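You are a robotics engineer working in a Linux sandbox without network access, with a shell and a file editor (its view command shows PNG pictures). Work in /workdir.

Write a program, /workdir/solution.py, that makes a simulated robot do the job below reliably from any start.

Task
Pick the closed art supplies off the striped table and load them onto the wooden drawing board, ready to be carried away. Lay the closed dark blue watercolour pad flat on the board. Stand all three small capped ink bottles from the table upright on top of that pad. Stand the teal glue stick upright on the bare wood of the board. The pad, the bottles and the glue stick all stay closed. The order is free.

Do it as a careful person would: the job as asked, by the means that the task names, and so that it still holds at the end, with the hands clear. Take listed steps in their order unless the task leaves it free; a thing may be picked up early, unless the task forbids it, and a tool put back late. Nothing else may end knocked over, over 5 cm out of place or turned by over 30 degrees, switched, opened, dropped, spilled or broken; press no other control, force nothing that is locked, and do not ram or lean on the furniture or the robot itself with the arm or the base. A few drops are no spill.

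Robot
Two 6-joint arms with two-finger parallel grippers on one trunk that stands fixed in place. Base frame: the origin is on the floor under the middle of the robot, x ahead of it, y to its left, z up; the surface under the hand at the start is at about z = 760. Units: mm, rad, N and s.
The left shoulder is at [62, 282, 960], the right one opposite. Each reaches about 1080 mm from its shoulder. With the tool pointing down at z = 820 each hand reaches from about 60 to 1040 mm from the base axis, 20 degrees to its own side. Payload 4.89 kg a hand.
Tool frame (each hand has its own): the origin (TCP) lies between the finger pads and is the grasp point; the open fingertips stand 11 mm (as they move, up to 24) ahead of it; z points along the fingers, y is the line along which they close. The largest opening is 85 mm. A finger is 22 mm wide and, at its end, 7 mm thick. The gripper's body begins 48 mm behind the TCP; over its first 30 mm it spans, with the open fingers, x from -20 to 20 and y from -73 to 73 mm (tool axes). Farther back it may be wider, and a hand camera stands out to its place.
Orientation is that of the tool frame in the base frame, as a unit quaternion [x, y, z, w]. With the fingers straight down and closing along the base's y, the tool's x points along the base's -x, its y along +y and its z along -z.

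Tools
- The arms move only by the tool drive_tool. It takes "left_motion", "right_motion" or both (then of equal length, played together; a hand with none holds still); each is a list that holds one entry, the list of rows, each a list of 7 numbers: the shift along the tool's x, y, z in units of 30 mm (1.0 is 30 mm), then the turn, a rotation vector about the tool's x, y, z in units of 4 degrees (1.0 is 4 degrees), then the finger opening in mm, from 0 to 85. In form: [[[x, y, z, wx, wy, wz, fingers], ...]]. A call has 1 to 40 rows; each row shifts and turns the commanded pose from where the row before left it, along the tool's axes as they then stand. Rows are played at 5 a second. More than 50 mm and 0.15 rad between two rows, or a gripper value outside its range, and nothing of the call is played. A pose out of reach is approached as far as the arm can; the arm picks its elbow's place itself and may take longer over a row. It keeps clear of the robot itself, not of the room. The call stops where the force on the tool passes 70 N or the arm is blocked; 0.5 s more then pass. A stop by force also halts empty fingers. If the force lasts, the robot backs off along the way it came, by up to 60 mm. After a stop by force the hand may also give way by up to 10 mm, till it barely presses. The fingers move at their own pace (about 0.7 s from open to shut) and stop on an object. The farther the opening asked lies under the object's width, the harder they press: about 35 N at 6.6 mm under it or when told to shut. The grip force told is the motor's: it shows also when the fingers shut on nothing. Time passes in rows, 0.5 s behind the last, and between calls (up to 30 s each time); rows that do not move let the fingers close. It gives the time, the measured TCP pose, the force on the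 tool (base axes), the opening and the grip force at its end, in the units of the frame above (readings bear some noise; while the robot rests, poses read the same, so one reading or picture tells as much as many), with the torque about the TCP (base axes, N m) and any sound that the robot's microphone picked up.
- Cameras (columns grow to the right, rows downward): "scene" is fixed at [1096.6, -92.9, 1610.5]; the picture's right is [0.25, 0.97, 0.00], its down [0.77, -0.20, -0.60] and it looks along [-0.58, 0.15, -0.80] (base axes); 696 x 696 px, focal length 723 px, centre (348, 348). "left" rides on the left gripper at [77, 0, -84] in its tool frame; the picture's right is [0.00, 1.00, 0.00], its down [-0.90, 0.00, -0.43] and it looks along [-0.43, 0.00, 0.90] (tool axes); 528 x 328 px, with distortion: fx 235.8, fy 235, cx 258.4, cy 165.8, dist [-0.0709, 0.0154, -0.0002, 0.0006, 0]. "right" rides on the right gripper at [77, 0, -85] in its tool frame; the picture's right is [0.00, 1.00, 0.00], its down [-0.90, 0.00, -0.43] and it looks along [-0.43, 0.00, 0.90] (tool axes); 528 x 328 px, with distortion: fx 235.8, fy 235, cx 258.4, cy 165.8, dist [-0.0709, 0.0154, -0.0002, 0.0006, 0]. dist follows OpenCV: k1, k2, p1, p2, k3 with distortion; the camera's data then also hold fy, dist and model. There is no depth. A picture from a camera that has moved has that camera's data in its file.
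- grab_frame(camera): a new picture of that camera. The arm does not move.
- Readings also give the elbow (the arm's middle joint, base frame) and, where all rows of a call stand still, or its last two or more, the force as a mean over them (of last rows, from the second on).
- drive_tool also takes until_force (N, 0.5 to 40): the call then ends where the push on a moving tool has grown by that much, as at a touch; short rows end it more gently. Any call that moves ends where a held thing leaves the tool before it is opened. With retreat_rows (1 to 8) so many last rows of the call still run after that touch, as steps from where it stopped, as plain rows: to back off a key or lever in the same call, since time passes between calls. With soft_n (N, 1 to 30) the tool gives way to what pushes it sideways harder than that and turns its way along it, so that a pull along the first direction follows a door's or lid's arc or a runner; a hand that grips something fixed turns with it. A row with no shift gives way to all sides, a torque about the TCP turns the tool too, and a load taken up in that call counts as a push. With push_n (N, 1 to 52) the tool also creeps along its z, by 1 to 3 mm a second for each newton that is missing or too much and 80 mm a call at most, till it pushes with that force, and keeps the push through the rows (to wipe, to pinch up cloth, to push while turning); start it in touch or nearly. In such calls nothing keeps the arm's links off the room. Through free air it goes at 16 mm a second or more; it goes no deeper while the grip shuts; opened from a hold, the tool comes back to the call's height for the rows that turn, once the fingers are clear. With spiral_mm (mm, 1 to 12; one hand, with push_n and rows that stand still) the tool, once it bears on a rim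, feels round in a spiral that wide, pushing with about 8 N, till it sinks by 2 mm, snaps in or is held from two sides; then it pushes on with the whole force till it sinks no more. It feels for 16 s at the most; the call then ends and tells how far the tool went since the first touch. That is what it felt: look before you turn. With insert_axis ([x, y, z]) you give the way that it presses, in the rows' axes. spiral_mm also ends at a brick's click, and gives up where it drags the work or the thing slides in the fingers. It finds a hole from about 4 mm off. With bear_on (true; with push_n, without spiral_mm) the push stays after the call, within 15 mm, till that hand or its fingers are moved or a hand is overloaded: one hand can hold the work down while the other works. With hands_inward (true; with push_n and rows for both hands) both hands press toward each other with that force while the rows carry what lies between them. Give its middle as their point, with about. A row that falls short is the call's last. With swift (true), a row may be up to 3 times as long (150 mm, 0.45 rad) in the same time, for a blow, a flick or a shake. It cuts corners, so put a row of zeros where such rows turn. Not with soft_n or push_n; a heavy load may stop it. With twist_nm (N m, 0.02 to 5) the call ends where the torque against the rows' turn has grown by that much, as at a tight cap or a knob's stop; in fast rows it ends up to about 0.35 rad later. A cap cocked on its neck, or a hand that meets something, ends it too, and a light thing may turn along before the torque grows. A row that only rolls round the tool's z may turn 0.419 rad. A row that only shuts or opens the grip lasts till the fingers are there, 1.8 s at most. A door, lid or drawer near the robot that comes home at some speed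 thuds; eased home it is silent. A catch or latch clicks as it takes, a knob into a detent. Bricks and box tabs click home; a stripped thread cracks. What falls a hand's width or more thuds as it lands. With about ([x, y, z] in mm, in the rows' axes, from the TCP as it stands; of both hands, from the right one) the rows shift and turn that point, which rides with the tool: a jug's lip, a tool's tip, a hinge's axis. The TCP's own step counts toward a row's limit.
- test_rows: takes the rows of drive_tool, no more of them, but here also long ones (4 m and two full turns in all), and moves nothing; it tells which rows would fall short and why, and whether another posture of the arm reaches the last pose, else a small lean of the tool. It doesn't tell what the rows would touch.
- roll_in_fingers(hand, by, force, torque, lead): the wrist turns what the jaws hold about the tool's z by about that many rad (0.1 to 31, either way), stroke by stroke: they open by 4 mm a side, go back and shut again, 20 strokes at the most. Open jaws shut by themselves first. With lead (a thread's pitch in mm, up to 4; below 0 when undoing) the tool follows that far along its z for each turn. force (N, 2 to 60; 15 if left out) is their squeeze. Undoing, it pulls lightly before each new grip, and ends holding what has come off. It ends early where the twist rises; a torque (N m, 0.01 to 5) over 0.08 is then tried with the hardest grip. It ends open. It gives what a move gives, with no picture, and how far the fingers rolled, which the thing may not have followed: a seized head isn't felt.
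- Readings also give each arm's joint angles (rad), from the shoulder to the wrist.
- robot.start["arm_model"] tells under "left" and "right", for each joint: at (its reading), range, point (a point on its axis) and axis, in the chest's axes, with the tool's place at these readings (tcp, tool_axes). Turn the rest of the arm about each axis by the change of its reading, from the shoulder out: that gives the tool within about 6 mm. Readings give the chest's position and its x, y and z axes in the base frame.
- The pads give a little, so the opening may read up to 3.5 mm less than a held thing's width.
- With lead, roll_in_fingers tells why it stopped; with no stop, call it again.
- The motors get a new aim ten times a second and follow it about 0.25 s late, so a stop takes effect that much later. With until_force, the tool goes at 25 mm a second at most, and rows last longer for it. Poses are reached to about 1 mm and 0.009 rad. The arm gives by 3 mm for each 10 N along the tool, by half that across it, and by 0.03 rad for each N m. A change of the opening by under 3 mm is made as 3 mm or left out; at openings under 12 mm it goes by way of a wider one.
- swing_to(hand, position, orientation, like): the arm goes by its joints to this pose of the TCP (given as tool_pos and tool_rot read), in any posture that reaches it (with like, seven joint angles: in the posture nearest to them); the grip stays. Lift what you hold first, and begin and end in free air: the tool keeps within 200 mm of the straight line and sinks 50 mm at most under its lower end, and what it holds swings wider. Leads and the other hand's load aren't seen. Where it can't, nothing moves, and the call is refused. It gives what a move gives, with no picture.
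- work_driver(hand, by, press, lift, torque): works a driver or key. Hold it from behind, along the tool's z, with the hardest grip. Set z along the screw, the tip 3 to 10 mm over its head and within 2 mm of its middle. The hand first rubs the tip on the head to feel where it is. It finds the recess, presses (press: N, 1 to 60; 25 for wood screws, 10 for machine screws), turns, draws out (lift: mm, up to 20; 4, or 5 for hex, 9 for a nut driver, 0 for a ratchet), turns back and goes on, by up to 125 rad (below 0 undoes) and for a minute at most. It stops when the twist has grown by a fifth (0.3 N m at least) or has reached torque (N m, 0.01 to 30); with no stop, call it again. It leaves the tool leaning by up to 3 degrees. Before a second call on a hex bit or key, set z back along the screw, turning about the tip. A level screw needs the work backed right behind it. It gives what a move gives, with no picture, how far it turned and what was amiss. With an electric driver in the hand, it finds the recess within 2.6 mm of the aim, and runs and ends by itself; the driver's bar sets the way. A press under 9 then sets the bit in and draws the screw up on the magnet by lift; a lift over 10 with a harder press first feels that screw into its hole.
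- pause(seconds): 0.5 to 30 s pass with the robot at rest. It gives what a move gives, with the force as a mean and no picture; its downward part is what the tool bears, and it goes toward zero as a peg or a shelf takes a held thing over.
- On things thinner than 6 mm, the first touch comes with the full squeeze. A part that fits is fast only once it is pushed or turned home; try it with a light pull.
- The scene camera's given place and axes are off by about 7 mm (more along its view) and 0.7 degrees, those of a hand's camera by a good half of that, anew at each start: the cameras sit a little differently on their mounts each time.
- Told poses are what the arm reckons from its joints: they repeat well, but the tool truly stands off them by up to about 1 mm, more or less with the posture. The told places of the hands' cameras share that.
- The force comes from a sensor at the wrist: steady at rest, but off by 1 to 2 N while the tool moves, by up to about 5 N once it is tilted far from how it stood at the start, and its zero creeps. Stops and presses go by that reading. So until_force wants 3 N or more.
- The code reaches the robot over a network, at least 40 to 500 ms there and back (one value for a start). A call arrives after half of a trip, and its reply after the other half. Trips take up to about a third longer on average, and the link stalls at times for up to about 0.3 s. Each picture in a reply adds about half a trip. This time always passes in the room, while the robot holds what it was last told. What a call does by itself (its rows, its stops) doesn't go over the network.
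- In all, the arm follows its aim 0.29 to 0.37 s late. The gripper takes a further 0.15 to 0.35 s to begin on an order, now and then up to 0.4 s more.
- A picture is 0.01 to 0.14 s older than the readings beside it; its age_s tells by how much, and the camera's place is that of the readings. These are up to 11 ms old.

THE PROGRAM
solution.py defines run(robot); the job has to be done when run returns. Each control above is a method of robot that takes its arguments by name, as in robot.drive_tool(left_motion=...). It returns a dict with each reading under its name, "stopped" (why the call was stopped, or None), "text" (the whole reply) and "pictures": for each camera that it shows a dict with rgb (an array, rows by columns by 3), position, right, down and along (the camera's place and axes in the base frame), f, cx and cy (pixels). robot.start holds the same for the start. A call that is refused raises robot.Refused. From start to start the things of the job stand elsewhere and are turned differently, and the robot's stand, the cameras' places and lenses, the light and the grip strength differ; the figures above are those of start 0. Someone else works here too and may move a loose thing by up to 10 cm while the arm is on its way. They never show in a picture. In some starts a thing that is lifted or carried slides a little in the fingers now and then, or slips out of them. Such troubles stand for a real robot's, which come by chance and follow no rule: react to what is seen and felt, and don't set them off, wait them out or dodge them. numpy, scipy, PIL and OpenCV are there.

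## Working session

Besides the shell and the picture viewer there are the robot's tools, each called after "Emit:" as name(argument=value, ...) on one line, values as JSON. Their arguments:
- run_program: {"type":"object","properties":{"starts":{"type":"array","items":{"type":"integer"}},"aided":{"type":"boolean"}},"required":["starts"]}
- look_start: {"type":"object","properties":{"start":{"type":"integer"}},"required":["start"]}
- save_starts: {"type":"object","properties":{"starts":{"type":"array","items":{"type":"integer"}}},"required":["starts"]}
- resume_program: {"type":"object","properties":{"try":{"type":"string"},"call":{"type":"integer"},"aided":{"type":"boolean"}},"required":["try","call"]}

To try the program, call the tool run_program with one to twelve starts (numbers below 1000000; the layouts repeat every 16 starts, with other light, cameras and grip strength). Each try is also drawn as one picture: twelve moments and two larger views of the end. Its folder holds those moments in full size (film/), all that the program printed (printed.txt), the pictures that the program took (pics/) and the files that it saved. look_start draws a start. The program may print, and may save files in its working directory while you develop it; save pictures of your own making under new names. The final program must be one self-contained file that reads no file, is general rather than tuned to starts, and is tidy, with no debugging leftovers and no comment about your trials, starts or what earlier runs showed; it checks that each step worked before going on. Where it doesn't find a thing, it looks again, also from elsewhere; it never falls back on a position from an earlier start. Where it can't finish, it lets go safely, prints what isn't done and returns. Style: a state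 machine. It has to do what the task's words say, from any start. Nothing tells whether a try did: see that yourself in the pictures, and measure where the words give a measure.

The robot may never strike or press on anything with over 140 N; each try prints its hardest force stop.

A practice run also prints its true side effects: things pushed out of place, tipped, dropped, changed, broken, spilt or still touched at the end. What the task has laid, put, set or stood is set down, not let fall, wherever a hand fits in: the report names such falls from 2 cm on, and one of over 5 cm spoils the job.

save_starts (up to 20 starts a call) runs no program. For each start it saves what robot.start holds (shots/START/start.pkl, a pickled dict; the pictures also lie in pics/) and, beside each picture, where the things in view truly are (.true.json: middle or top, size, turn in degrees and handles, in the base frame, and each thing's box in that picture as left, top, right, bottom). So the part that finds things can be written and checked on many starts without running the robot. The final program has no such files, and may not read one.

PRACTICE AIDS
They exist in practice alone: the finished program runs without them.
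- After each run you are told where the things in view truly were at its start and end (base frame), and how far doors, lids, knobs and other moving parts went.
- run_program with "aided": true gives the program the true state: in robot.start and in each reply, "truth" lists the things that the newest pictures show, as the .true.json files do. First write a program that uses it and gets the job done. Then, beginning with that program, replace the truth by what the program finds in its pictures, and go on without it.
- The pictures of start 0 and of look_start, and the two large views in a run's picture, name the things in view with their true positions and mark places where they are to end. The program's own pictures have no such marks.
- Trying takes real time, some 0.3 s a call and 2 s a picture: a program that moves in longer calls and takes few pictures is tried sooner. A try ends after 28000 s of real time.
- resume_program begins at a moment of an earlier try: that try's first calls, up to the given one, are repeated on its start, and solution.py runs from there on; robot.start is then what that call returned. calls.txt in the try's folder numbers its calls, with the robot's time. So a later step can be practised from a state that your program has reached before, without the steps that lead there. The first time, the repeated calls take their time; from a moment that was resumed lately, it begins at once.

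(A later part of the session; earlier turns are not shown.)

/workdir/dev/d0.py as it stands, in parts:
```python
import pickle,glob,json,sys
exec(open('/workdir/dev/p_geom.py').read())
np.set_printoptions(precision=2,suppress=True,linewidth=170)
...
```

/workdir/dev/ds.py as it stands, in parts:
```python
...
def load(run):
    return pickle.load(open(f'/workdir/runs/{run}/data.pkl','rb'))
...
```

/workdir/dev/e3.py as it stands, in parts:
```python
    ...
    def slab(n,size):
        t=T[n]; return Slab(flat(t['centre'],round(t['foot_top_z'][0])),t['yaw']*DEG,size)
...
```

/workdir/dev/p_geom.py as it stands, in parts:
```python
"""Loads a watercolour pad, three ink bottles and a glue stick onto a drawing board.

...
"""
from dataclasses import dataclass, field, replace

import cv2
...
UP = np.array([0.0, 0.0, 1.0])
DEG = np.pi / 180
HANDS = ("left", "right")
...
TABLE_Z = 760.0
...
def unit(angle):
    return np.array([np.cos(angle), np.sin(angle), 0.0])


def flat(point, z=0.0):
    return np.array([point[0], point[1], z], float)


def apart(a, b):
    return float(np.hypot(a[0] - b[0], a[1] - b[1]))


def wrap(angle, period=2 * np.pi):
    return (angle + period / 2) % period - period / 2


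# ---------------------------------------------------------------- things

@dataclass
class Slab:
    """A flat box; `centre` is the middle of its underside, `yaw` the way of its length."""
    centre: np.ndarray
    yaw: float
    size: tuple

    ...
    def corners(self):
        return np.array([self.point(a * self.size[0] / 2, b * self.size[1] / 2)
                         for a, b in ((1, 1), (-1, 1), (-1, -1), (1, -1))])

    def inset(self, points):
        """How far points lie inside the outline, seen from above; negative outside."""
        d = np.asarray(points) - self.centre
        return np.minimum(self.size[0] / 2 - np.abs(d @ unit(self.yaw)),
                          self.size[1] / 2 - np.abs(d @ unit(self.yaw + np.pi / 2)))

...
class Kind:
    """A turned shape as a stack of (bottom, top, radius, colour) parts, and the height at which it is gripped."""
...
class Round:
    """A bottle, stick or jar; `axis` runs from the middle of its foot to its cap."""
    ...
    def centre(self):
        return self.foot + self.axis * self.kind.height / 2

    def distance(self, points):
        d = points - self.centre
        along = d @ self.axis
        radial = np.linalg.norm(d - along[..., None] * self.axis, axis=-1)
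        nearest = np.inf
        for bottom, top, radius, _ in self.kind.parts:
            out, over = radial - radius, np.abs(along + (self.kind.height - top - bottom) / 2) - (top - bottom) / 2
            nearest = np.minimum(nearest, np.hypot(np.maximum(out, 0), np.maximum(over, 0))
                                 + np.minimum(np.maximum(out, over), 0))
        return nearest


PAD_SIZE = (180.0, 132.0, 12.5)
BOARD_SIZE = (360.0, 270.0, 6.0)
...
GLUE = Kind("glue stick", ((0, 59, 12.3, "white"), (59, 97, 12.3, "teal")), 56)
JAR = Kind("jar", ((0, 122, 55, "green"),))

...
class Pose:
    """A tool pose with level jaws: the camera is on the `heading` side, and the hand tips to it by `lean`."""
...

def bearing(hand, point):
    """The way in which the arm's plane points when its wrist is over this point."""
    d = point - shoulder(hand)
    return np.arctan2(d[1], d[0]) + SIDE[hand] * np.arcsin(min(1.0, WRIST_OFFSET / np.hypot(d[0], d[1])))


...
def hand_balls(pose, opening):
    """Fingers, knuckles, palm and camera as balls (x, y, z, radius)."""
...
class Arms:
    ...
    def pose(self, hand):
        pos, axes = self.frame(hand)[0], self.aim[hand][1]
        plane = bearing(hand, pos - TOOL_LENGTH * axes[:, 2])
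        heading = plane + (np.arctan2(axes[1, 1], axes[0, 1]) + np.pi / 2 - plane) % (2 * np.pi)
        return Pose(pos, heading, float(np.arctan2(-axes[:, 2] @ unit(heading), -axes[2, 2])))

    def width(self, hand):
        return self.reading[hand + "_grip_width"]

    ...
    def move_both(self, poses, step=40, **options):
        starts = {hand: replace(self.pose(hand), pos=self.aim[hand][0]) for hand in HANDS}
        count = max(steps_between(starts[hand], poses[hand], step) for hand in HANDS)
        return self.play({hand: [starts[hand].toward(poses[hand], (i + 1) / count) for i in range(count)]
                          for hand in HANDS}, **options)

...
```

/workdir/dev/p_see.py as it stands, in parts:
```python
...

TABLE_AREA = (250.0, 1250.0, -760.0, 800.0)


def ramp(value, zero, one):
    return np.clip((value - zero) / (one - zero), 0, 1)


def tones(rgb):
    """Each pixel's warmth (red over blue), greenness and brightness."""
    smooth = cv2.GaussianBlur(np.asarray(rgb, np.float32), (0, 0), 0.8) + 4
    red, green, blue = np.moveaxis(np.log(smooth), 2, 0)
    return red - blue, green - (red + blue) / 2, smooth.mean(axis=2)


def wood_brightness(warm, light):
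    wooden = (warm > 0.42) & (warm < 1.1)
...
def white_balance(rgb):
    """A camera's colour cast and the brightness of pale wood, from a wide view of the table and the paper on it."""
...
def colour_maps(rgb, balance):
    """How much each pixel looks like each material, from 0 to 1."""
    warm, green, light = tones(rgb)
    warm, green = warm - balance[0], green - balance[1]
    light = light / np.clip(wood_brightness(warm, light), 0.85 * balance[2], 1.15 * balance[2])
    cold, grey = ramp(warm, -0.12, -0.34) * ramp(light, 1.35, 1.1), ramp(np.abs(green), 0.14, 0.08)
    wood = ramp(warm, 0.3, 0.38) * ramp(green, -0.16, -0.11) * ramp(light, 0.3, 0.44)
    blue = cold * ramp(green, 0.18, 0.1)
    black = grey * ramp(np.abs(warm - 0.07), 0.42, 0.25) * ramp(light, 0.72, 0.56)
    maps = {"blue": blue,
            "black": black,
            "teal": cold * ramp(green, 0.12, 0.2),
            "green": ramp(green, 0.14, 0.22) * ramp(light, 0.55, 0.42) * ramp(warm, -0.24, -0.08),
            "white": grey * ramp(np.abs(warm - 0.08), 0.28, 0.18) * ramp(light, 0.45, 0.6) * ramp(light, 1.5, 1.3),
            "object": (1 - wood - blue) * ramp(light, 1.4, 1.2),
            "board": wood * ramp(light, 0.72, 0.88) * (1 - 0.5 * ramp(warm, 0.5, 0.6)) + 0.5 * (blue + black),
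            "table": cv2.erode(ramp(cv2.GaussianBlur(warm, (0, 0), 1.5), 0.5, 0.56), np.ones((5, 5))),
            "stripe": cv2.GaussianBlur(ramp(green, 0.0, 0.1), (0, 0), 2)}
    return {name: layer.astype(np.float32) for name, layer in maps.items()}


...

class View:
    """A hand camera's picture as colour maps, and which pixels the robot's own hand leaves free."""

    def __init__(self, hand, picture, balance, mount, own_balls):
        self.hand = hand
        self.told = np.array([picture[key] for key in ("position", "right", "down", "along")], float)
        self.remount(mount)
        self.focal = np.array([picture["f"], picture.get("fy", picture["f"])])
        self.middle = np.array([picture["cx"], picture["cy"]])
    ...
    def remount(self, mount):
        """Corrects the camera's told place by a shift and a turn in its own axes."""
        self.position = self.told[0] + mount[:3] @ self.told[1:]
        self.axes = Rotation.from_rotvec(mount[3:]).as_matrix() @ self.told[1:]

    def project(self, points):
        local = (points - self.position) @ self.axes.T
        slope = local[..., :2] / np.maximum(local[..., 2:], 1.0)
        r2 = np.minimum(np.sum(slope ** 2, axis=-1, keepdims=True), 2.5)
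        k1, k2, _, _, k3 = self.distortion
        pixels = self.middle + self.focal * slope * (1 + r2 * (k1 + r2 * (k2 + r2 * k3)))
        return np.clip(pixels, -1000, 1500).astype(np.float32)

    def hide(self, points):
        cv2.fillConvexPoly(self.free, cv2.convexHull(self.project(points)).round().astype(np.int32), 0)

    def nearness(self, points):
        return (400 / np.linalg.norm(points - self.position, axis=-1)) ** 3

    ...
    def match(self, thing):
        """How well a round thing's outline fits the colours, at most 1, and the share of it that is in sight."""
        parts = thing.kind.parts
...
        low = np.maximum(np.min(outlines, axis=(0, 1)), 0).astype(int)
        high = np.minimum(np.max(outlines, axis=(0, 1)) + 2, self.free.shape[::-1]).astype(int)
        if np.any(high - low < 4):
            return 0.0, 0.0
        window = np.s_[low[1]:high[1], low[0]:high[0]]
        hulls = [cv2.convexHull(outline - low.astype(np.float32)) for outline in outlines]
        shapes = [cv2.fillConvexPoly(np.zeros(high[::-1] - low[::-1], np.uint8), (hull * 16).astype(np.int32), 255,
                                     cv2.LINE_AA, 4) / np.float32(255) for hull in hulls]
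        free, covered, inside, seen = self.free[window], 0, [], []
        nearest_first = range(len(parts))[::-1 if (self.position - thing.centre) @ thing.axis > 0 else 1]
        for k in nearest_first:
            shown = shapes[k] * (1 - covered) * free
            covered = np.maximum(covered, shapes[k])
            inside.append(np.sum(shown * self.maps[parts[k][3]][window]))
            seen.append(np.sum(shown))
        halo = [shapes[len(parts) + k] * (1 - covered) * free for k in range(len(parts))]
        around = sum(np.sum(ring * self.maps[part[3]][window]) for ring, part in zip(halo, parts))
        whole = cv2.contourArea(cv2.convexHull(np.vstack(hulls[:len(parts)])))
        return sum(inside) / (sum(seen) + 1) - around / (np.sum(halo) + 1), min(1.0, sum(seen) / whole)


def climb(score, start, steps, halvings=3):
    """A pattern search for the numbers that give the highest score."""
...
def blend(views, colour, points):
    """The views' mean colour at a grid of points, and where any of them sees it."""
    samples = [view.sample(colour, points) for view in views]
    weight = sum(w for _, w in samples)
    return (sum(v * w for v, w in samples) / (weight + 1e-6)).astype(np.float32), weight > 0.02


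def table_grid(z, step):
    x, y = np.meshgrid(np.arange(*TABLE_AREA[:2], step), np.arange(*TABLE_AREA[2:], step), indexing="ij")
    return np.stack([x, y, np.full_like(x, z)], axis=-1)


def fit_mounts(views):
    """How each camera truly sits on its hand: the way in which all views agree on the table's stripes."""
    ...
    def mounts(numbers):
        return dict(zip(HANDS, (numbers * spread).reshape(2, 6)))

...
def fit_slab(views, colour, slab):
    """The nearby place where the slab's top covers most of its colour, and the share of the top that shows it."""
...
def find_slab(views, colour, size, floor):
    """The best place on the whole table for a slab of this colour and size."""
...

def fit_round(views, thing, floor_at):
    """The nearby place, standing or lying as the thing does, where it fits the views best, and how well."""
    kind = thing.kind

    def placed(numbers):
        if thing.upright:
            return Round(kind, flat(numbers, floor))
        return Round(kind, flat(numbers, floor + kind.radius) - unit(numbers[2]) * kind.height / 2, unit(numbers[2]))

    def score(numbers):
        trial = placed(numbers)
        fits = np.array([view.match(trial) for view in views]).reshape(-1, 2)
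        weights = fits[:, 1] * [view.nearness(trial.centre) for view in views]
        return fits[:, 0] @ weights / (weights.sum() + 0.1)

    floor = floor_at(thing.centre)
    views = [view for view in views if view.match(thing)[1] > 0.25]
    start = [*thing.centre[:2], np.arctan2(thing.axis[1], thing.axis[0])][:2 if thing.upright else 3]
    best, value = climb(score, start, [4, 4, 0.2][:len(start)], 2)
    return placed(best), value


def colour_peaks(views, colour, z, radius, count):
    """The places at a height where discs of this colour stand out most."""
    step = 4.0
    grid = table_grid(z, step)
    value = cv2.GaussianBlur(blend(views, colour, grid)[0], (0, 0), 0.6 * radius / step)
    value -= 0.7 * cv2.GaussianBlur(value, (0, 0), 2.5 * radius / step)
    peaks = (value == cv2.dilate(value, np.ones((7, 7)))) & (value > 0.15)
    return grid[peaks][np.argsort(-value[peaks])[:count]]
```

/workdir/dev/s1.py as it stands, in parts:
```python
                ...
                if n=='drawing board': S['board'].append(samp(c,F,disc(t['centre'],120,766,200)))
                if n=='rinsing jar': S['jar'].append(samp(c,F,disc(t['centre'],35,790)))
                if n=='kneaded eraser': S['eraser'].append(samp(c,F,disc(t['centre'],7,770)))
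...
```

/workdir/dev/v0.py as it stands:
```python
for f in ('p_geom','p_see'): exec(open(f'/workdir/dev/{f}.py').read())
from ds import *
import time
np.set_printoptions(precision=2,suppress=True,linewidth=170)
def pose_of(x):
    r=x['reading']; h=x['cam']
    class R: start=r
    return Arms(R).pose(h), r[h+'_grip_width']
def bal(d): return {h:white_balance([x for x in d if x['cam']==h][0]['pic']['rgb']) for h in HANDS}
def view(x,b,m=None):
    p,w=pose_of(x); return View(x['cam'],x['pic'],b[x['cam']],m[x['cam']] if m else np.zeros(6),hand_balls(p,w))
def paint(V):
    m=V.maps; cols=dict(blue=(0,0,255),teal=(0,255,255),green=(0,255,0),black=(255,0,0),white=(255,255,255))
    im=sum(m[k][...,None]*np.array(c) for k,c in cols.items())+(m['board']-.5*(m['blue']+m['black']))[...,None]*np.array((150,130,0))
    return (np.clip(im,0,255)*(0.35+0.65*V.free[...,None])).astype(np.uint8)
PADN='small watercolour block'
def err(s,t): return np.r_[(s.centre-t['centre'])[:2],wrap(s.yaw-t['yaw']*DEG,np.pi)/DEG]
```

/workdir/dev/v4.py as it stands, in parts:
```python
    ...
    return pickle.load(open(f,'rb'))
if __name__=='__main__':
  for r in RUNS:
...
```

```bash
cd /workdir/dev && python - <<'EOF'
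s=open('p_geom.py').read()
s=s.replace('''from dataclasses import dataclass, field, replace
''','''from collections import Counter
from dataclasses import dataclass, field, replace
from enum import Enum, auto
''')
s=s.replace('''def wrap(angle, period=2 * np.pi):
    return (angle + period / 2) % period - period / 2
''','''def wrap(angle, period=2 * np.pi):
    return (angle + period / 2) % period - period / 2


RIM = np.array([unit(k * np.pi / 10)[:2] for k in range(20)])


def circle(centre, axis, radius):
    side = np.array([axis[2], 0.0, -axis[0]]) if abs(axis[1]) < 0.8 else np.array([0.0, axis[2], -axis[1]])
    side /= np.linalg.norm(side)
    return centre + radius * RIM @ np.array([side, np.cross(axis, side)])
''')
s=s.replace('@dataclass\nclass Slab','@dataclass(eq=False)\nclass Slab').replace('@dataclass\nclass Round','@dataclass(eq=False)\nclass Round')
s=s.replace('''        return self.foot + self.axis * self.kind.height / 2

''','''        return self.foot + self.axis * self.kind.height / 2

    @property
    def yaw(self):
        return np.arctan2(self.axis[1], self.axis[0])

    def rims(self, grow=0.0):
        """Points on the two rims of each part."""
        return np.array([np.vstack([circle(self.foot + self.axis * height, self.axis, radius + grow)
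                                    for height in (bottom - grow, top + grow)])
                         for bottom, top, radius, _ in self.kind.parts])

''')
s=s.replace('((0, 59, 12.3, "white"), (59, 97, 12.3, "teal")), 56)','((0, 59, 12.3, "white"), (59, 97, 12.3, "teal")), 64)')
s=s.replace('JAR = Kind("jar", ((0, 122, 55, "green"),))','''JAR = Kind("rinsing jar", ((0, 122, 58, "green"),))
WANTED = {BOTTLE: 3, GLUE: 1}


@dataclass
class Scene:
    board: Slab = None
    pad: Slab = None
    supplies: list = field(default_factory=list)
    jars: list = field(default_factory=list)
    bare_table: list = field(default_factory=list)

    def slabs(self):
        return [slab for slab in (self.pad, self.board) if slab]

    def floor_at(self, point):
        return max([slab.top for slab in self.slabs() if slab.inset(point) > 0], default=TABLE_Z)

    def obstacles(self, but=None):
        return [thing for thing in self.supplies + self.jars if thing is not but]

    def pad_is_laid(self):
        return bool(self.pad and self.board) and self.board.inset(self.pad.corners()).min() > 6

    def is_placed(self, thing):
        margin = thing.kind.radius + 3
        if not (thing.upright and self.pad and self.board):
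            return False
        if thing.kind is BOTTLE:
            return self.pad.inset(thing.foot) > margin
        return self.board.inset(thing.foot) > margin and self.pad.inset(thing.foot) < -margin

    def all_found(self):
        return len(self.slabs()) == 2 and len(self.supplies) == sum(WANTED.values())

    def undone(self):
        left = Counter(WANTED) - Counter(thing.kind for thing in self.supplies if self.is_placed(thing))
        return (["the pad is not on the board"] * (not self.pad_is_laid())
                + [f"{count} x {kind.name} not standing in place" for kind, count in left.items()])''')
s=s.replace('''def bearing(hand, point):''','''def bearing(hand, point):''')
open('p_geom.py','w').write(s)

s=open('p_see.py').read()
a=s.index('RIM ='); b=s.index('class View')
s=s[:a]+s[b:]
s=s.replace('''        outlines = [self.project(rims(thing, part, grow)) for grow in (-1, 5) for part in parts]
''','''        outlines = self.project(np.vstack([thing.rims(-1), thing.rims(5)]))
''')
s=s.replace('''            "teal": cold''','''            "red": ramp(green, -0.11, -0.16) * ramp(warm, 0.5, 0.8),
            "teal": cold''')
s=s.replace('''        around = sum(np.sum(ring * self.maps[part[3]][window]) for ring, part in zip(halo, parts))
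''','''        around = sum(np.sum(ring * (self.maps[part[3]][window] + 2 * self.maps["red"][window]))
                     for ring, part in zip(halo, parts))
''')
a=s.index('def fit_round'); b=s.index('def colour_peaks')
s=s[:a]+'''def round_score(views, thing):
    fits = np.array([view.match(thing) for view in views]).reshape(-1, 2)
    weights = fits[:, 1] * [view.nearness(thing.centre) for view in views]
    return fits[:, 0] @ weights / (weights.sum() + 0.1)


def lying(kind, middle, yaw):
    return Round(kind, middle + UP * kind.radius - unit(yaw) * kind.height / 2, unit(yaw))


def fit_round(views, thing, floor):
    """The nearby place, standing or lying as the thing does, where it fits the views best, and how well."""
    def placed(numbers):
        middle = flat(numbers, floor)
        return Round(thing.kind, middle) if thing.upright else lying(thing.kind, middle, numbers[2])

    views = [view for view in views if view.match(thing)[1] > 0.25]
    start = [*thing.centre[:2]] + [thing.yaw] * (not thing.upright)
    best, value = climb(lambda numbers: round_score(views, placed(numbers)), start, [4, 4, 0.2][:len(start)], 2)
    return placed(best), value


'''+s[b:]
s+='''

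def find_rounds(views, kind, scene):
    """The things of a kind, best fit first. Lying ones are sought where too few are clearly standing."""
    _, _, cap_radius, cap_colour = kind.parts[-1]
    fits = []
    for peak in colour_peaks(views, cap_colour, TABLE_Z + kind.height - 10, cap_radius, 4 + 2 * WANTED[kind]):
        floor = scene.floor_at(peak)
        fits.append(fit_round(views, Round(kind, flat(peak, floor)), floor))
    if len(distinct(fits, SURE_FIT)) < WANTED[kind]:
        for peak in colour_peaks(views, cap_colour, TABLE_Z + kind.radius + 6, cap_radius, 4 + 2 * WANTED[kind]):
            floor = scene.floor_at(peak)
            guesses = [lying(kind, flat(peak, floor) - 0.25 * kind.height * unit(yaw), yaw)
                       for yaw in np.arange(0, 360, 20) * DEG]
            fits.append(fit_round(views, max(guesses, key=lambda guess: round_score(views, guess)), floor))
    return distinct(fits, LEAST_FIT)[:WANTED[kind]]


def distinct(fits, least):
    things = []
    for thing, score in sorted(fits, key=lambda fit: -fit[1]):
        if score > least and all(apart(thing.centre, other.centre) > 37 for other in things):
            things.append(thing)
    return things


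def read_scene(views):
    board, board_fit = find_slab(views, "board", BOARD_SIZE, TABLE_Z)
    pad, pad_fit = find_slab(views, "blue", PAD_SIZE, TABLE_Z)
    if board.inset(pad.centre) > 0:
        pad, pad_fit = fit_slab(views, "blue", replace(pad, centre=flat(pad.centre, board.top)))
    scene = Scene(board if board_fit > 0.68 else None, pad if pad_fit > 0.4 else None)
    scene.supplies = [thing for kind in WANTED for thing in find_rounds(views, kind, scene)]
    scene.jars = [Round(JAR, flat(peak, TABLE_Z)) for peak in colour_peaks(views, "green", TABLE_Z + 30, 45, 2)]
    grid = table_grid(TABLE_Z, 10.0)
    bare = cv2.erode(blend(views, "table", grid)[0], np.ones((7, 7))) > 0.7
    scene.bare_table = list(grid[::3, ::3][bare[::3, ::3]])
    return scene


class Eyes:
    """Takes the hand cameras' pictures, corrected for each camera's colour cast and mounting."""

    def __init__(self, robot, arms):
        self.robot, self.arms = robot, arms
        self.balance = {}
        self.mount = dict.fromkeys(HANDS, np.zeros(6))

    def look(self, hand, without=()):
        picture = self.robot.grab_frame(camera=hand)["pictures"][hand]
        if hand not in self.balance:
            self.balance[hand] = white_balance(picture["rgb"])
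        own_balls = hand_balls(self.arms.pose(hand), self.arms.width(hand))
        view = View(hand, picture, self.balance[hand], self.mount[hand], own_balls)
        for thing in without:
            view.hide(np.vstack(thing.rims(2)))
        return view

    def look_from(self, stations):
        views = []
        for station in stations:
            self.arms.move_both(station, step=45)
            views += [self.look(hand) for hand in HANDS]
        return views

    def calibrate(self, views):
        self.mount = fit_mounts(views)
        for view in views:
            view.remount(self.mount[view.hand])
'''
s=s.replace('''TABLE_AREA = (250.0, 1250.0, -760.0, 800.0)
''','''TABLE_AREA = (250.0, 1250.0, -760.0, 800.0)
SURE_FIT, LEAST_FIT = 0.55, 0.36


def station(left, right):
    """Viewing poses for both hands, each given as x, y, z and the heading in degrees."""
    return {hand: Pose(np.array(pose[:3], float), pose[3] * DEG) for hand, pose in zip(HANDS, (left, right))}


STATIONS = (station((680, 230, 1100, 180), (680, -190, 1100, 180)),
            station((830, 330, 1060, 180), (780, -70, 1060, 180)),
            station((480, 370, 1100, 180), (480, -200, 1100, 180)))
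SIDE_STATIONS = (station((700, 480, 1080, 90), (660, -130, 1080, 100)),
                 station((680, 130, 1080, 260), (660, -400, 1080, 270)))
''')
open('p_see.py','w').write(s)
EOF
cat > v5.py <<'EOF'
exec(open('v4.py').read().split("if __name__")[0])
_d=distinct
def distinct(fits,least):
    if least==LEAST_FIT:
        o=[];
        for t,s in sorted(fits,key=lambda f:-f[1]):
            if all(apart(t.centre,q.centre)>37 for q,_ in o): o.append((t,s))
        SC.append(' '.join(f"{s:.2f}{'' if t.upright else 'L'}" for t,s in o[:WANTED[t.kind]+2]))
    return _d(fits,least)
def report(tag,V,T):
    global SC; SC=[]; t0=time.time(); sc=read_scene(V)
    names=[n for n in T if n.endswith('ink bottle') or n=='glue stick']
    e=[round(min(apart(t.centre,T[n]['centre']) for n in names)) for t in sc.supplies]
    j=T.get('rinsing jar')
    print(tag,'pad',sc.pad and err(sc.pad,T[PADN]).round(),'board',sc.board and err(sc.board,T['drawing board']).round(),e,SC,'jar',[(q.foot-j['centre'])[:2].round().tolist() for q in sc.jars] if j else len(sc.jars),len(sc.bare_table),round(time.time()-t0,1))
    return sc
if __name__=='__main__':
  for r in CAL:
    d=load(r); b={h:white_balance(d[2+i]['pic']['rgb']) for i,h in enumerate(HANDS)}; m=mounts(r,d,b); V=[view(x,b,m) for x in d]
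    report(r[9:],V[:6],d[-1]['known']); report('  all',V,d[-1]['known'])
  for r in RUNS:
    d=load(r); b=bal(d); report(r[9:],[view(x,b) for x in d[-2:]],d[-1]['known'])
EOF
python v5.py
```

```text
112 pad [ 0. -1.  0.] board [-1.  0. -0.] [1, 1, 2, 0] ['0.74 0.70 0.65 0.43 0.24', '0.75 0.19 0.18'] jar 2 259 1.1
  all pad [-2. -1.  0.] board [-1.  0. -0.] [1, 1, 1, 0] ['0.76 0.67 0.66 0.38 0.19', '0.76 0.21 0.20'] jar 2 262 1.4
115 pad [-1.  0. -0.] board [-0.  2. -0.] [1, 2, 1, 2] ['0.76 0.67 0.67 0.36 0.28', '0.66 0.13 0.07'] jar 2 250 1.0
  all pad [-0.  0. -0.] board [-0.  2. -0.] [1, 2, 0, 3] ['0.77 0.67 0.64 0.39 0.22', '0.71 0.18 0.17'] jar 2 253 1.5
117 pad [ 1.  1. -0.] board [ 0. -1.  0.] [1, 4, 3, 1] ['0.77 0.70 0.69 0.44 0.29', '0.69 0.17 0.14'] jar 2 327 1.2
  all pad [ 2.  0. -0.] board [ 0. -1.  1.] [1, 2, 1, 2] ['0.76 0.70 0.66 0.51 0.27', '0.74 0.16 0.14'] jar 2 324 1.5
119 pad [-1.  0.  0.] board [-2. -0. -0.] [1, 2, 4, 2] ['0.75 0.69 0.62 0.46 0.30', '0.74 0.18 0.15'] jar 2 288 1.2
  all pad [-1.  1.  0.] board [-2. -0. -0.] [2, 2, 3, 2] ['0.75 0.69 0.66 0.46 0.30', '0.76 0.19 0.17'] jar 2 296 1.6
120 pad [ 2. -1.  0.] board [ 2.  0. -0.] [2, 2, 2, 2] ['0.73 0.66 0.64 0.37 0.23', '0.72 0.19 0.18'] jar 2 295 1.1
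  all pad [ 2. -1. -0.] board [ 2.  0. -0.] [2, 2, 0, 2] ['0.75 0.65 0.64 0.38 0.23', '0.73 0.21 0.20'] jar 2 292 1.5
122 pad [ 1. -0. -0.] board [ 1.  0. -0.] [2, 3, 1, 1] ['0.73 0.67 0.66 0.33 0.25', '0.71 0.18 0.18'] jar 2 300 1.1
  all pad [ 2. -1. -0.] board [ 1. -0. -0.] [1, 1, 1, 3] ['0.76 0.67 0.64 0.37 0.25', '0.74 0.20 0.19'] jar 2 311 1.7
125 pad [-3. -2.  0.] board [-2.  0.  0.] [1, 1, 2, 1] ['0.74 0.71 0.62 0.43 0.23', '0.74 0.19 0.10'] jar 2 304 1.0
  all pad [-3. -2.  0.] board [-2.  0.  0.] [1, 1, 2, 1] ['0.74 0.67 0.64 0.44 0.22', '0.74 0.22 0.16'] jar 2 304 1.5
126 pad [-2.  0.  0.] board [-2.  0.  0.] [0, 1, 3, 0] ['0.72 0.64 0.63 0.39 0.30', '0.75 0.18 0.17'] jar 2 289 1.1
  all pad [-2.  0.  0.] board [-2.  0.  0.] [1, 3, 1, 0] ['0.74 0.63 0.61 0.40 0.27', '0.75 0.20 0.17'] jar 2 290 1.5
0 pad [-4. -1. -0.] board [-4. -2. -0.] [3, 5, 4, 5] ['0.57 0.46 0.38 0.35L 0.28L', '0.64 0.17 0.13'] jar [[-35.0, -43.0], [-167.0, -403.0]] 271 1.0
3 pad [ 1.  1. -0.] board [ 1.  4. -0.] [4, 8, 7, 3] ['0.66 0.57 0.55 0.23 0.21', '0.62 0.17 0.14'] jar [[-65.0, -15.0], [-157.0, -395.0]] 257 0.6
5 pad [ 5. -8. -0.] board [  3. -10.  -0.] [11, 7, 7] ['0.47 0.36 0.36L 0.35L 0.30', '0.50 0.32L 0.30L'] jar [[-39.0, -5.0]] 255 1.3
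10 pad [ 6.  1. -1.] board [ 7.  3. -1.] [7, 7, 6, 9] ['0.77 0.63 0.61 0.30 0.23', '0.65 0.19 0.13'] jar [[-27.0, -19.0], [-159.0, -391.0]] 301 0.6
13 pad [-4.  2.  0.] board [-2.  0.  0.] [3, 2, 4, 23] ['0.73 0.67 0.58 0.37 0.24', '0.46L 0.32L 0.18'] jar [[-19.0, -49.0]] 316 0.8
22 pad [-2. -0. -0.] board [ 1. -3. -0.] [3, 3, 4, 3] ['0.67 0.50 0.46 0.30L 0.29', '0.60 0.22 0.19'] jar [[-145.0, -413.0]] 309 1.0
24 pad [-2. -1.  0.] board [-3. -0. -0.] [3, 3, 11, 2] ['0.60 0.49 0.46 0.35L 0.28L', '0.55 0.29L 0.26L'] jar [[-31.0, -31.0], [-159.0, -399.0]] 317 1.3
```

```bash
cd /workdir; ls; ls dev; wc -l dev/p_*.py; cat dev/p_geom.py
```

```text
dev
pics
runs
shots
solution.py
start0
tools_sum.py
d0.py
d1.py
ds.py
e1.py
e2.py
e3.py
e4.py
e5.py
handgrid.py
lib0.py
mont.py
p_geom.py
p_plan.py
p_see.py
s1.py
s2.py
s3.py
t_plan.py
v0.py
v1.py
v2.py
v3.py
v4.py
v5.py
  357 dev/p_geom.py
  158 dev/p_plan.py
  322 dev/p_see.py
  837 total
"""Loads a watercolour pad, three ink bottles and a glue stick onto a drawing board.

Lengths are in mm, angles in rad, forces in N, all in the robot's base frame.
"""
from collections import Counter
from dataclasses import dataclass, field, replace
from enum import Enum, auto

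import cv2
import numpy as np
from scipy.optimize import least_squares
from scipy.spatial.transform import Rotation

UP = np.array([0.0, 0.0, 1.0])
DEG = np.pi / 180
HANDS = ("left", "right")
SIDE = {"left": 1, "right": -1}
OTHER = {"left": "right", "right": "left"}
TABLE_Z = 760.0
WIDE_OPEN = 85.0


def unit(angle):
    return np.array([np.cos(angle), np.sin(angle), 0.0])


def flat(point, z=0.0):
    return np.array([point[0], point[1], z], float)


def apart(a, b):
    return float(np.hypot(a[0] - b[0], a[1] - b[1]))


def wrap(angle, period=2 * np.pi):
    return (angle + period / 2) % period - period / 2


RIM = np.array([unit(k * np.pi / 10)[:2] for k in range(20)])


def circle(centre, axis, radius):
    side = np.array([axis[2], 0.0, -axis[0]]) if abs(axis[1]) < 0.8 else np.array([0.0, axis[2], -axis[1]])
    side /= np.linalg.norm(side)
    return centre + radius * RIM @ np.array([side, np.cross(axis, side)])


# ---------------------------------------------------------------- things

@dataclass(eq=False)
class Slab:
    """A flat box; `centre` is the middle of its underside, `yaw` the way of its length."""
    centre: np.ndarray
    yaw: float
    size: tuple

    @property
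    def top(self):
        return self.centre[2] + self.size[2]

    def point(self, along, across):
        return flat(self.centre, self.top) + along * unit(self.yaw) + across * unit(self.yaw + np.pi / 2)

    def corners(self):
        return np.array([self.point(a * self.size[0] / 2, b * self.size[1] / 2)
                         for a, b in ((1, 1), (-1, 1), (-1, -1), (1, -1))])

    def inset(self, points):
        """How far points lie inside the outline, seen from above; negative outside."""
        d = np.asarray(points) - self.centre
        return np.minimum(self.size[0] / 2 - np.abs(d @ unit(self.yaw)),
                          self.size[1] / 2 - np.abs(d @ unit(self.yaw + np.pi / 2)))

    def distance(self, points):
        return np.maximum(-self.inset(points), points[..., 2] - self.top)


@dataclass(frozen=True)
class Kind:
    """A turned shape as a stack of (bottom, top, radius, colour) parts, and the height at which it is gripped."""
    name: str
    parts: tuple
    grip_height: float = 0.0

    @property
    def radius(self):
        return max(part[2] for part in self.parts)

    @property
    def height(self):
        return self.parts[-1][1]


@dataclass(eq=False)
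class Round:
    """A bottle, stick or jar; `axis` runs from the middle of its foot to its cap."""
    kind: Kind
    foot: np.ndarray
    axis: np.ndarray = field(default_factory=UP.copy)

    @property
    def upright(self):
        return self.axis[2] > 0.95

    @property
    def centre(self):
        return self.foot + self.axis * self.kind.height / 2

    @property
    def yaw(self):
        return np.arctan2(self.axis[1], self.axis[0])

    def rims(self, grow=0.0):
        """Points on the two rims of each part."""
        return np.array([np.vstack([circle(self.foot + self.axis * height, self.axis, radius + grow)
                                    for height in (bottom - grow, top + grow)])
                         for bottom, top, radius, _ in self.kind.parts])

    def distance(self, points):
        d = points - self.centre
        along = d @ self.axis
        radial = np.linalg.norm(d - along[..., None] * self.axis, axis=-1)
        nearest = np.inf
        for bottom, top, radius, _ in self.kind.parts:
            out, over = radial - radius, np.abs(along + (self.kind.height - top - bottom) / 2) - (top - bottom) / 2
            nearest = np.minimum(nearest, np.hypot(np.maximum(out, 0), np.maximum(over, 0))
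                                 + np.minimum(np.maximum(out, over), 0))
        return nearest


PAD_SIZE = (180.0, 132.0, 12.5)
BOARD_SIZE = (360.0, 270.0, 6.0)
BOTTLE = Kind("ink bottle", ((0, 42, 21, "object"), (42, 63, 14, "black")), 30)
GLUE = Kind("glue stick", ((0, 59, 12.3, "white"), (59, 97, 12.3, "teal")), 64)
JAR = Kind("rinsing jar", ((0, 122, 58, "green"),))
WANTED = {BOTTLE: 3, GLUE: 1}


@dataclass
class Scene:
    board: Slab = None
    pad: Slab = None
    supplies: list = field(default_factory=list)
    jars: list = field(default_factory=list)
    bare_table: list = field(default_factory=list)

    def slabs(self):
        return [slab for slab in (self.pad, self.board) if slab]

    def floor_at(self, point):
        return max([slab.top for slab in self.slabs() if slab.inset(point) > 0], default=TABLE_Z)

    def obstacles(self, but=None):
        return [thing for thing in self.supplies + self.jars if thing is not but]

    def pad_is_laid(self):
        return bool(self.pad and self.board) and self.board.inset(self.pad.corners()).min() > 6

    def is_placed(self, thing):
        margin = thing.kind.radius + 3
        if not (thing.upright and self.pad and self.board):
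            return False
        if thing.kind is BOTTLE:
            return self.pad.inset(thing.foot) > margin
        return self.board.inset(thing.foot) > margin and self.pad.inset(thing.foot) < -margin

    def all_found(self):
        return len(self.slabs()) == 2 and len(self.supplies) == sum(WANTED.values())

    def undone(self):
        left = Counter(WANTED) - Counter(thing.kind for thing in self.supplies if self.is_placed(thing))
        return (["the pad is not on the board"] * (not self.pad_is_laid())
                + [f"{count} x {kind.name} not standing in place" for kind, count in left.items()])


# ---------------------------------------------------------------- the arms' geometry

@dataclass
class Pose:
    """A tool pose with level jaws: the camera is on the `heading` side, and the hand tips to it by `lean`."""
    pos: np.ndarray
    heading: float = np.pi
    lean: float = 0.0

    @property
    def axes(self):
        out, c, s = unit(self.heading), np.cos(self.lean), np.sin(self.lean)
        x, z = c * out - s * UP, -s * out - c * UP
        return np.column_stack([x, unit(self.heading - np.pi / 2), z])

    def shifted(self, by):
        return replace(self, pos=self.pos + by)

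    def at_height(self, z):
        return replace(self, pos=flat(self.pos, z))

    def toward(self, other, share):
        return Pose(self.pos + share * (other.pos - self.pos), self.heading + share * (other.heading - self.heading),
                    self.lean + share * (other.lean - self.lean))


UPPER_ARM, FOREARM, WRIST_OFFSET, WRIST_LINK, TOOL_LENGTH = 425.0, 392.0, 134.0, 100.0, 242.0


def shoulder(hand):
    return np.array([60.0, 420.0 * SIDE[hand], 960.0])


def bearing(hand, point):
    """The way in which the arm's plane points when its wrist is over this point."""
    d = point - shoulder(hand)
    return np.arctan2(d[1], d[0]) + SIDE[hand] * np.arcsin(min(1.0, WRIST_OFFSET / np.hypot(d[0], d[1])))


def arm_balls(hand, pose):
    """The arm's links as balls (x, y, z, radius), or None where the pose is out of reach."""
    base, z = shoulder(hand), pose.axes[:, 2]
    wrist = pose.pos - TOOL_LENGTH * z
    plane = bearing(hand, wrist)
    ahead, left = unit(plane), unit(plane + np.pi / 2)
    link = np.cross(z, left)
    link /= np.linalg.norm(link)
    knuckle = wrist - WRIST_LINK * link
    out, rise = (knuckle - base) @ ahead, knuckle[2] - base[2]
    span = np.hypot(out, rise)
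    if not 170 < span < UPPER_ARM + FOREARM - 12 or out < 60 or not 14 * DEG < pose.heading - plane < 346 * DEG:
        return None
    lift = np.arctan2(rise, out) + np.arccos((UPPER_ARM ** 2 + span ** 2 - FOREARM ** 2) / (2 * UPPER_ARM * span))
    elbow = base + UPPER_ARM * (np.cos(lift) * ahead + np.sin(lift) * UP)
    inward = -SIDE[hand] * left * WRIST_OFFSET
    links = ((base + inward, elbow + inward, 60, 7), (elbow, knuckle - inward, 48, 8),
             (knuckle - 1.15 * inward, knuckle, 48, 4), (knuckle - 20 * link, wrist, 46, 3),
             (wrist - 20 * z, wrist + 130 * z, 42, 5))
    return np.vstack([np.column_stack([np.linspace(a, b, n), np.full(n, r)]) for a, b, r, n in links])


def tip_reach(opening):
    """How far the fingertips stand ahead of the TCP."""
    return 11 + 13 * (1 - (opening / WIDE_OPEN) ** 2.5)


def hand_balls(pose, opening):
    """Fingers, knuckles, palm and camera as balls (x, y, z, radius)."""
    half, tip = opening / 2, tip_reach(opening)
    balls = [(x, s * (half + 4), z, 4) for s in (-1, 1) for x in (-7, 0, 7) for z in (tip - 4, tip - 12, tip - 22)]
    balls += [(x, s * (half + 9), tip - 34, 9) for s in (-1, 1) for x in (-5, 5)]
    balls += [(x, s * (half + 15), tip - 48, 12) for s in (-1, 1) for x in (-7, 7)]
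    balls += [(x, s * y, z, 12) for s in (-1, 1) for x in (-8, 8) for y, z in ((61, -60), (61, -80), (40, -62))]
    balls += [(0, y, -68, 20) for y in (-20, 0, 20)]
    balls += [(83, y, -95, 20) for y in (-5, 5)] + [(55, 0, -110, 10), (-40, 0, -88, 22)]
    balls = np.array(balls, float)
    return np.column_stack([pose.pos + balls[:, :3] @ pose.axes.T, balls[:, 3]])


def clearance(balls, things):
    return min([float(np.min(t.distance(balls[:, :3]) - balls[:, 3])) for t in things], default=np.inf)


def gap_between(a, b):
    return float(np.min(np.linalg.norm(a[:, None, :3] - b[None, :, :3], axis=-1) - a[:, None, 3] - b[None, :, 3]))


def pose_clearance(hand, pose, opening, things):
    """The room that hand and arm leave around the things; minus infinity where the pose can't be taken."""
    arm = arm_balls(hand, pose)
    if arm is None or np.min(arm[:, 2] - arm[:, 3]) < TABLE_Z + 45:
        return -np.inf
    return clearance(np.vstack([arm, hand_balls(pose, opening)]), things)


def steps_between(a, b, step, turn=0.13):
    count = max(np.linalg.norm(b.pos - a.pos) / step, (abs(b.heading - a.heading) + abs(b.lean - a.lean)) / turn)
    return max(1, int(np.ceil(count)))


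def polyline(poses, step, turn=0.13):
    """Poses at most one step apart that lead through the given ones, the first left out."""
    path = []
    for a, b in zip(poses, poses[1:]):
        count = steps_between(a, b, step, turn)
        path += [a.toward(b, (i + 1) / count) for i in range(count)]
    return path


# ---------------------------------------------------------------- moving

class Arms:
    """Plays paths of poses as drive_tool rows, and keeps the newest readings and the commanded frames."""

    def __init__(self, robot):
        self.robot = robot
        self.reading = robot.start
        self.opening = dict.fromkeys(HANDS, WIDE_OPEN)
        self.aim = {hand: self.frame(hand) for hand in HANDS}

    def frame(self, hand):
        return (np.array(self.reading[hand + "_tool_pos"], float),
                Rotation.from_quat(self.reading[hand + "_tool_rot"]).as_matrix())

    def pose(self, hand):
        pos, axes = self.frame(hand)[0], self.aim[hand][1]
        plane = bearing(hand, pos - TOOL_LENGTH * axes[:, 2])
        heading = plane + (np.arctan2(axes[1, 1], axes[0, 1]) + np.pi / 2 - plane) % (2 * np.pi)
        return Pose(pos, heading, float(np.arctan2(-axes[:, 2] @ unit(heading), -axes[2, 2])))

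    def width(self, hand):
        return self.reading[hand + "_grip_width"]

    def force(self, hand):
        return np.array(self.reading[hand + "_force"], float)

    def rows(self, hand, path):
        pos, axes = self.aim[hand]
        rows = []
        for pose in path:
            shift = axes.T @ (pose.pos - pos) / 30
            turn = Rotation.from_matrix(axes.T @ pose.axes).as_rotvec() / (4 * DEG)
            rows.append([*map(float, shift), *map(float, turn), float(self.opening[hand])])
            pos, axes = pose.pos, pose.axes
        self.aim[hand] = pos, axes
        return rows

    def settle_aim(self, hand):
        """With no load on the hand, the commanded pose is the measured one."""
        pos, axes = self.frame(hand)
        astray = Rotation.from_matrix(axes.T @ self.aim[hand][1]).magnitude() > 0.02
        self.aim[hand] = pos, axes if astray else self.aim[hand][1]

    def play(self, paths, pressing=False, **options):
        """Plays the hands' paths together. Returns why the move was stopped, or None."""
        count = max(map(len, paths.values()))
        paths = {hand: path + path[-1:] * (count - len(path)) for hand, path in paths.items()}
        stopped = None
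        for first in range(0, count, 40):
            motions = {hand + "_motion": [self.rows(hand, path[first:first + 40])] for hand, path in paths.items()}
            self.reading = self.robot.drive_tool(**motions, **options)
            stopped = self.reading["stopped"]
            if stopped or not pressing:
                for hand in paths:
                    self.settle_aim(hand)
            if stopped:
                break
        return stopped

    def move(self, hand, *poses, step=40, **options):
        return self.play({hand: polyline([self.pose(hand), *poses], step)}, **options)

    def move_both(self, poses, step=40, **options):
        starts = {hand: replace(self.pose(hand), pos=self.aim[hand][0]) for hand in HANDS}
        count = max(steps_between(starts[hand], poses[hand], step) for hand in HANDS)
        return self.play({hand: [starts[hand].toward(poses[hand], (i + 1) / count) for i in range(count)]
                          for hand in HANDS}, **options)

    def set_jaws(self, hand, opening):
        self.opening[hand] = opening
        self.reading = self.robot.drive_tool(**{hand + "_motion": [[[0.0] * 6 + [float(opening)]] * 2]})
        return self.width(hand)
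```

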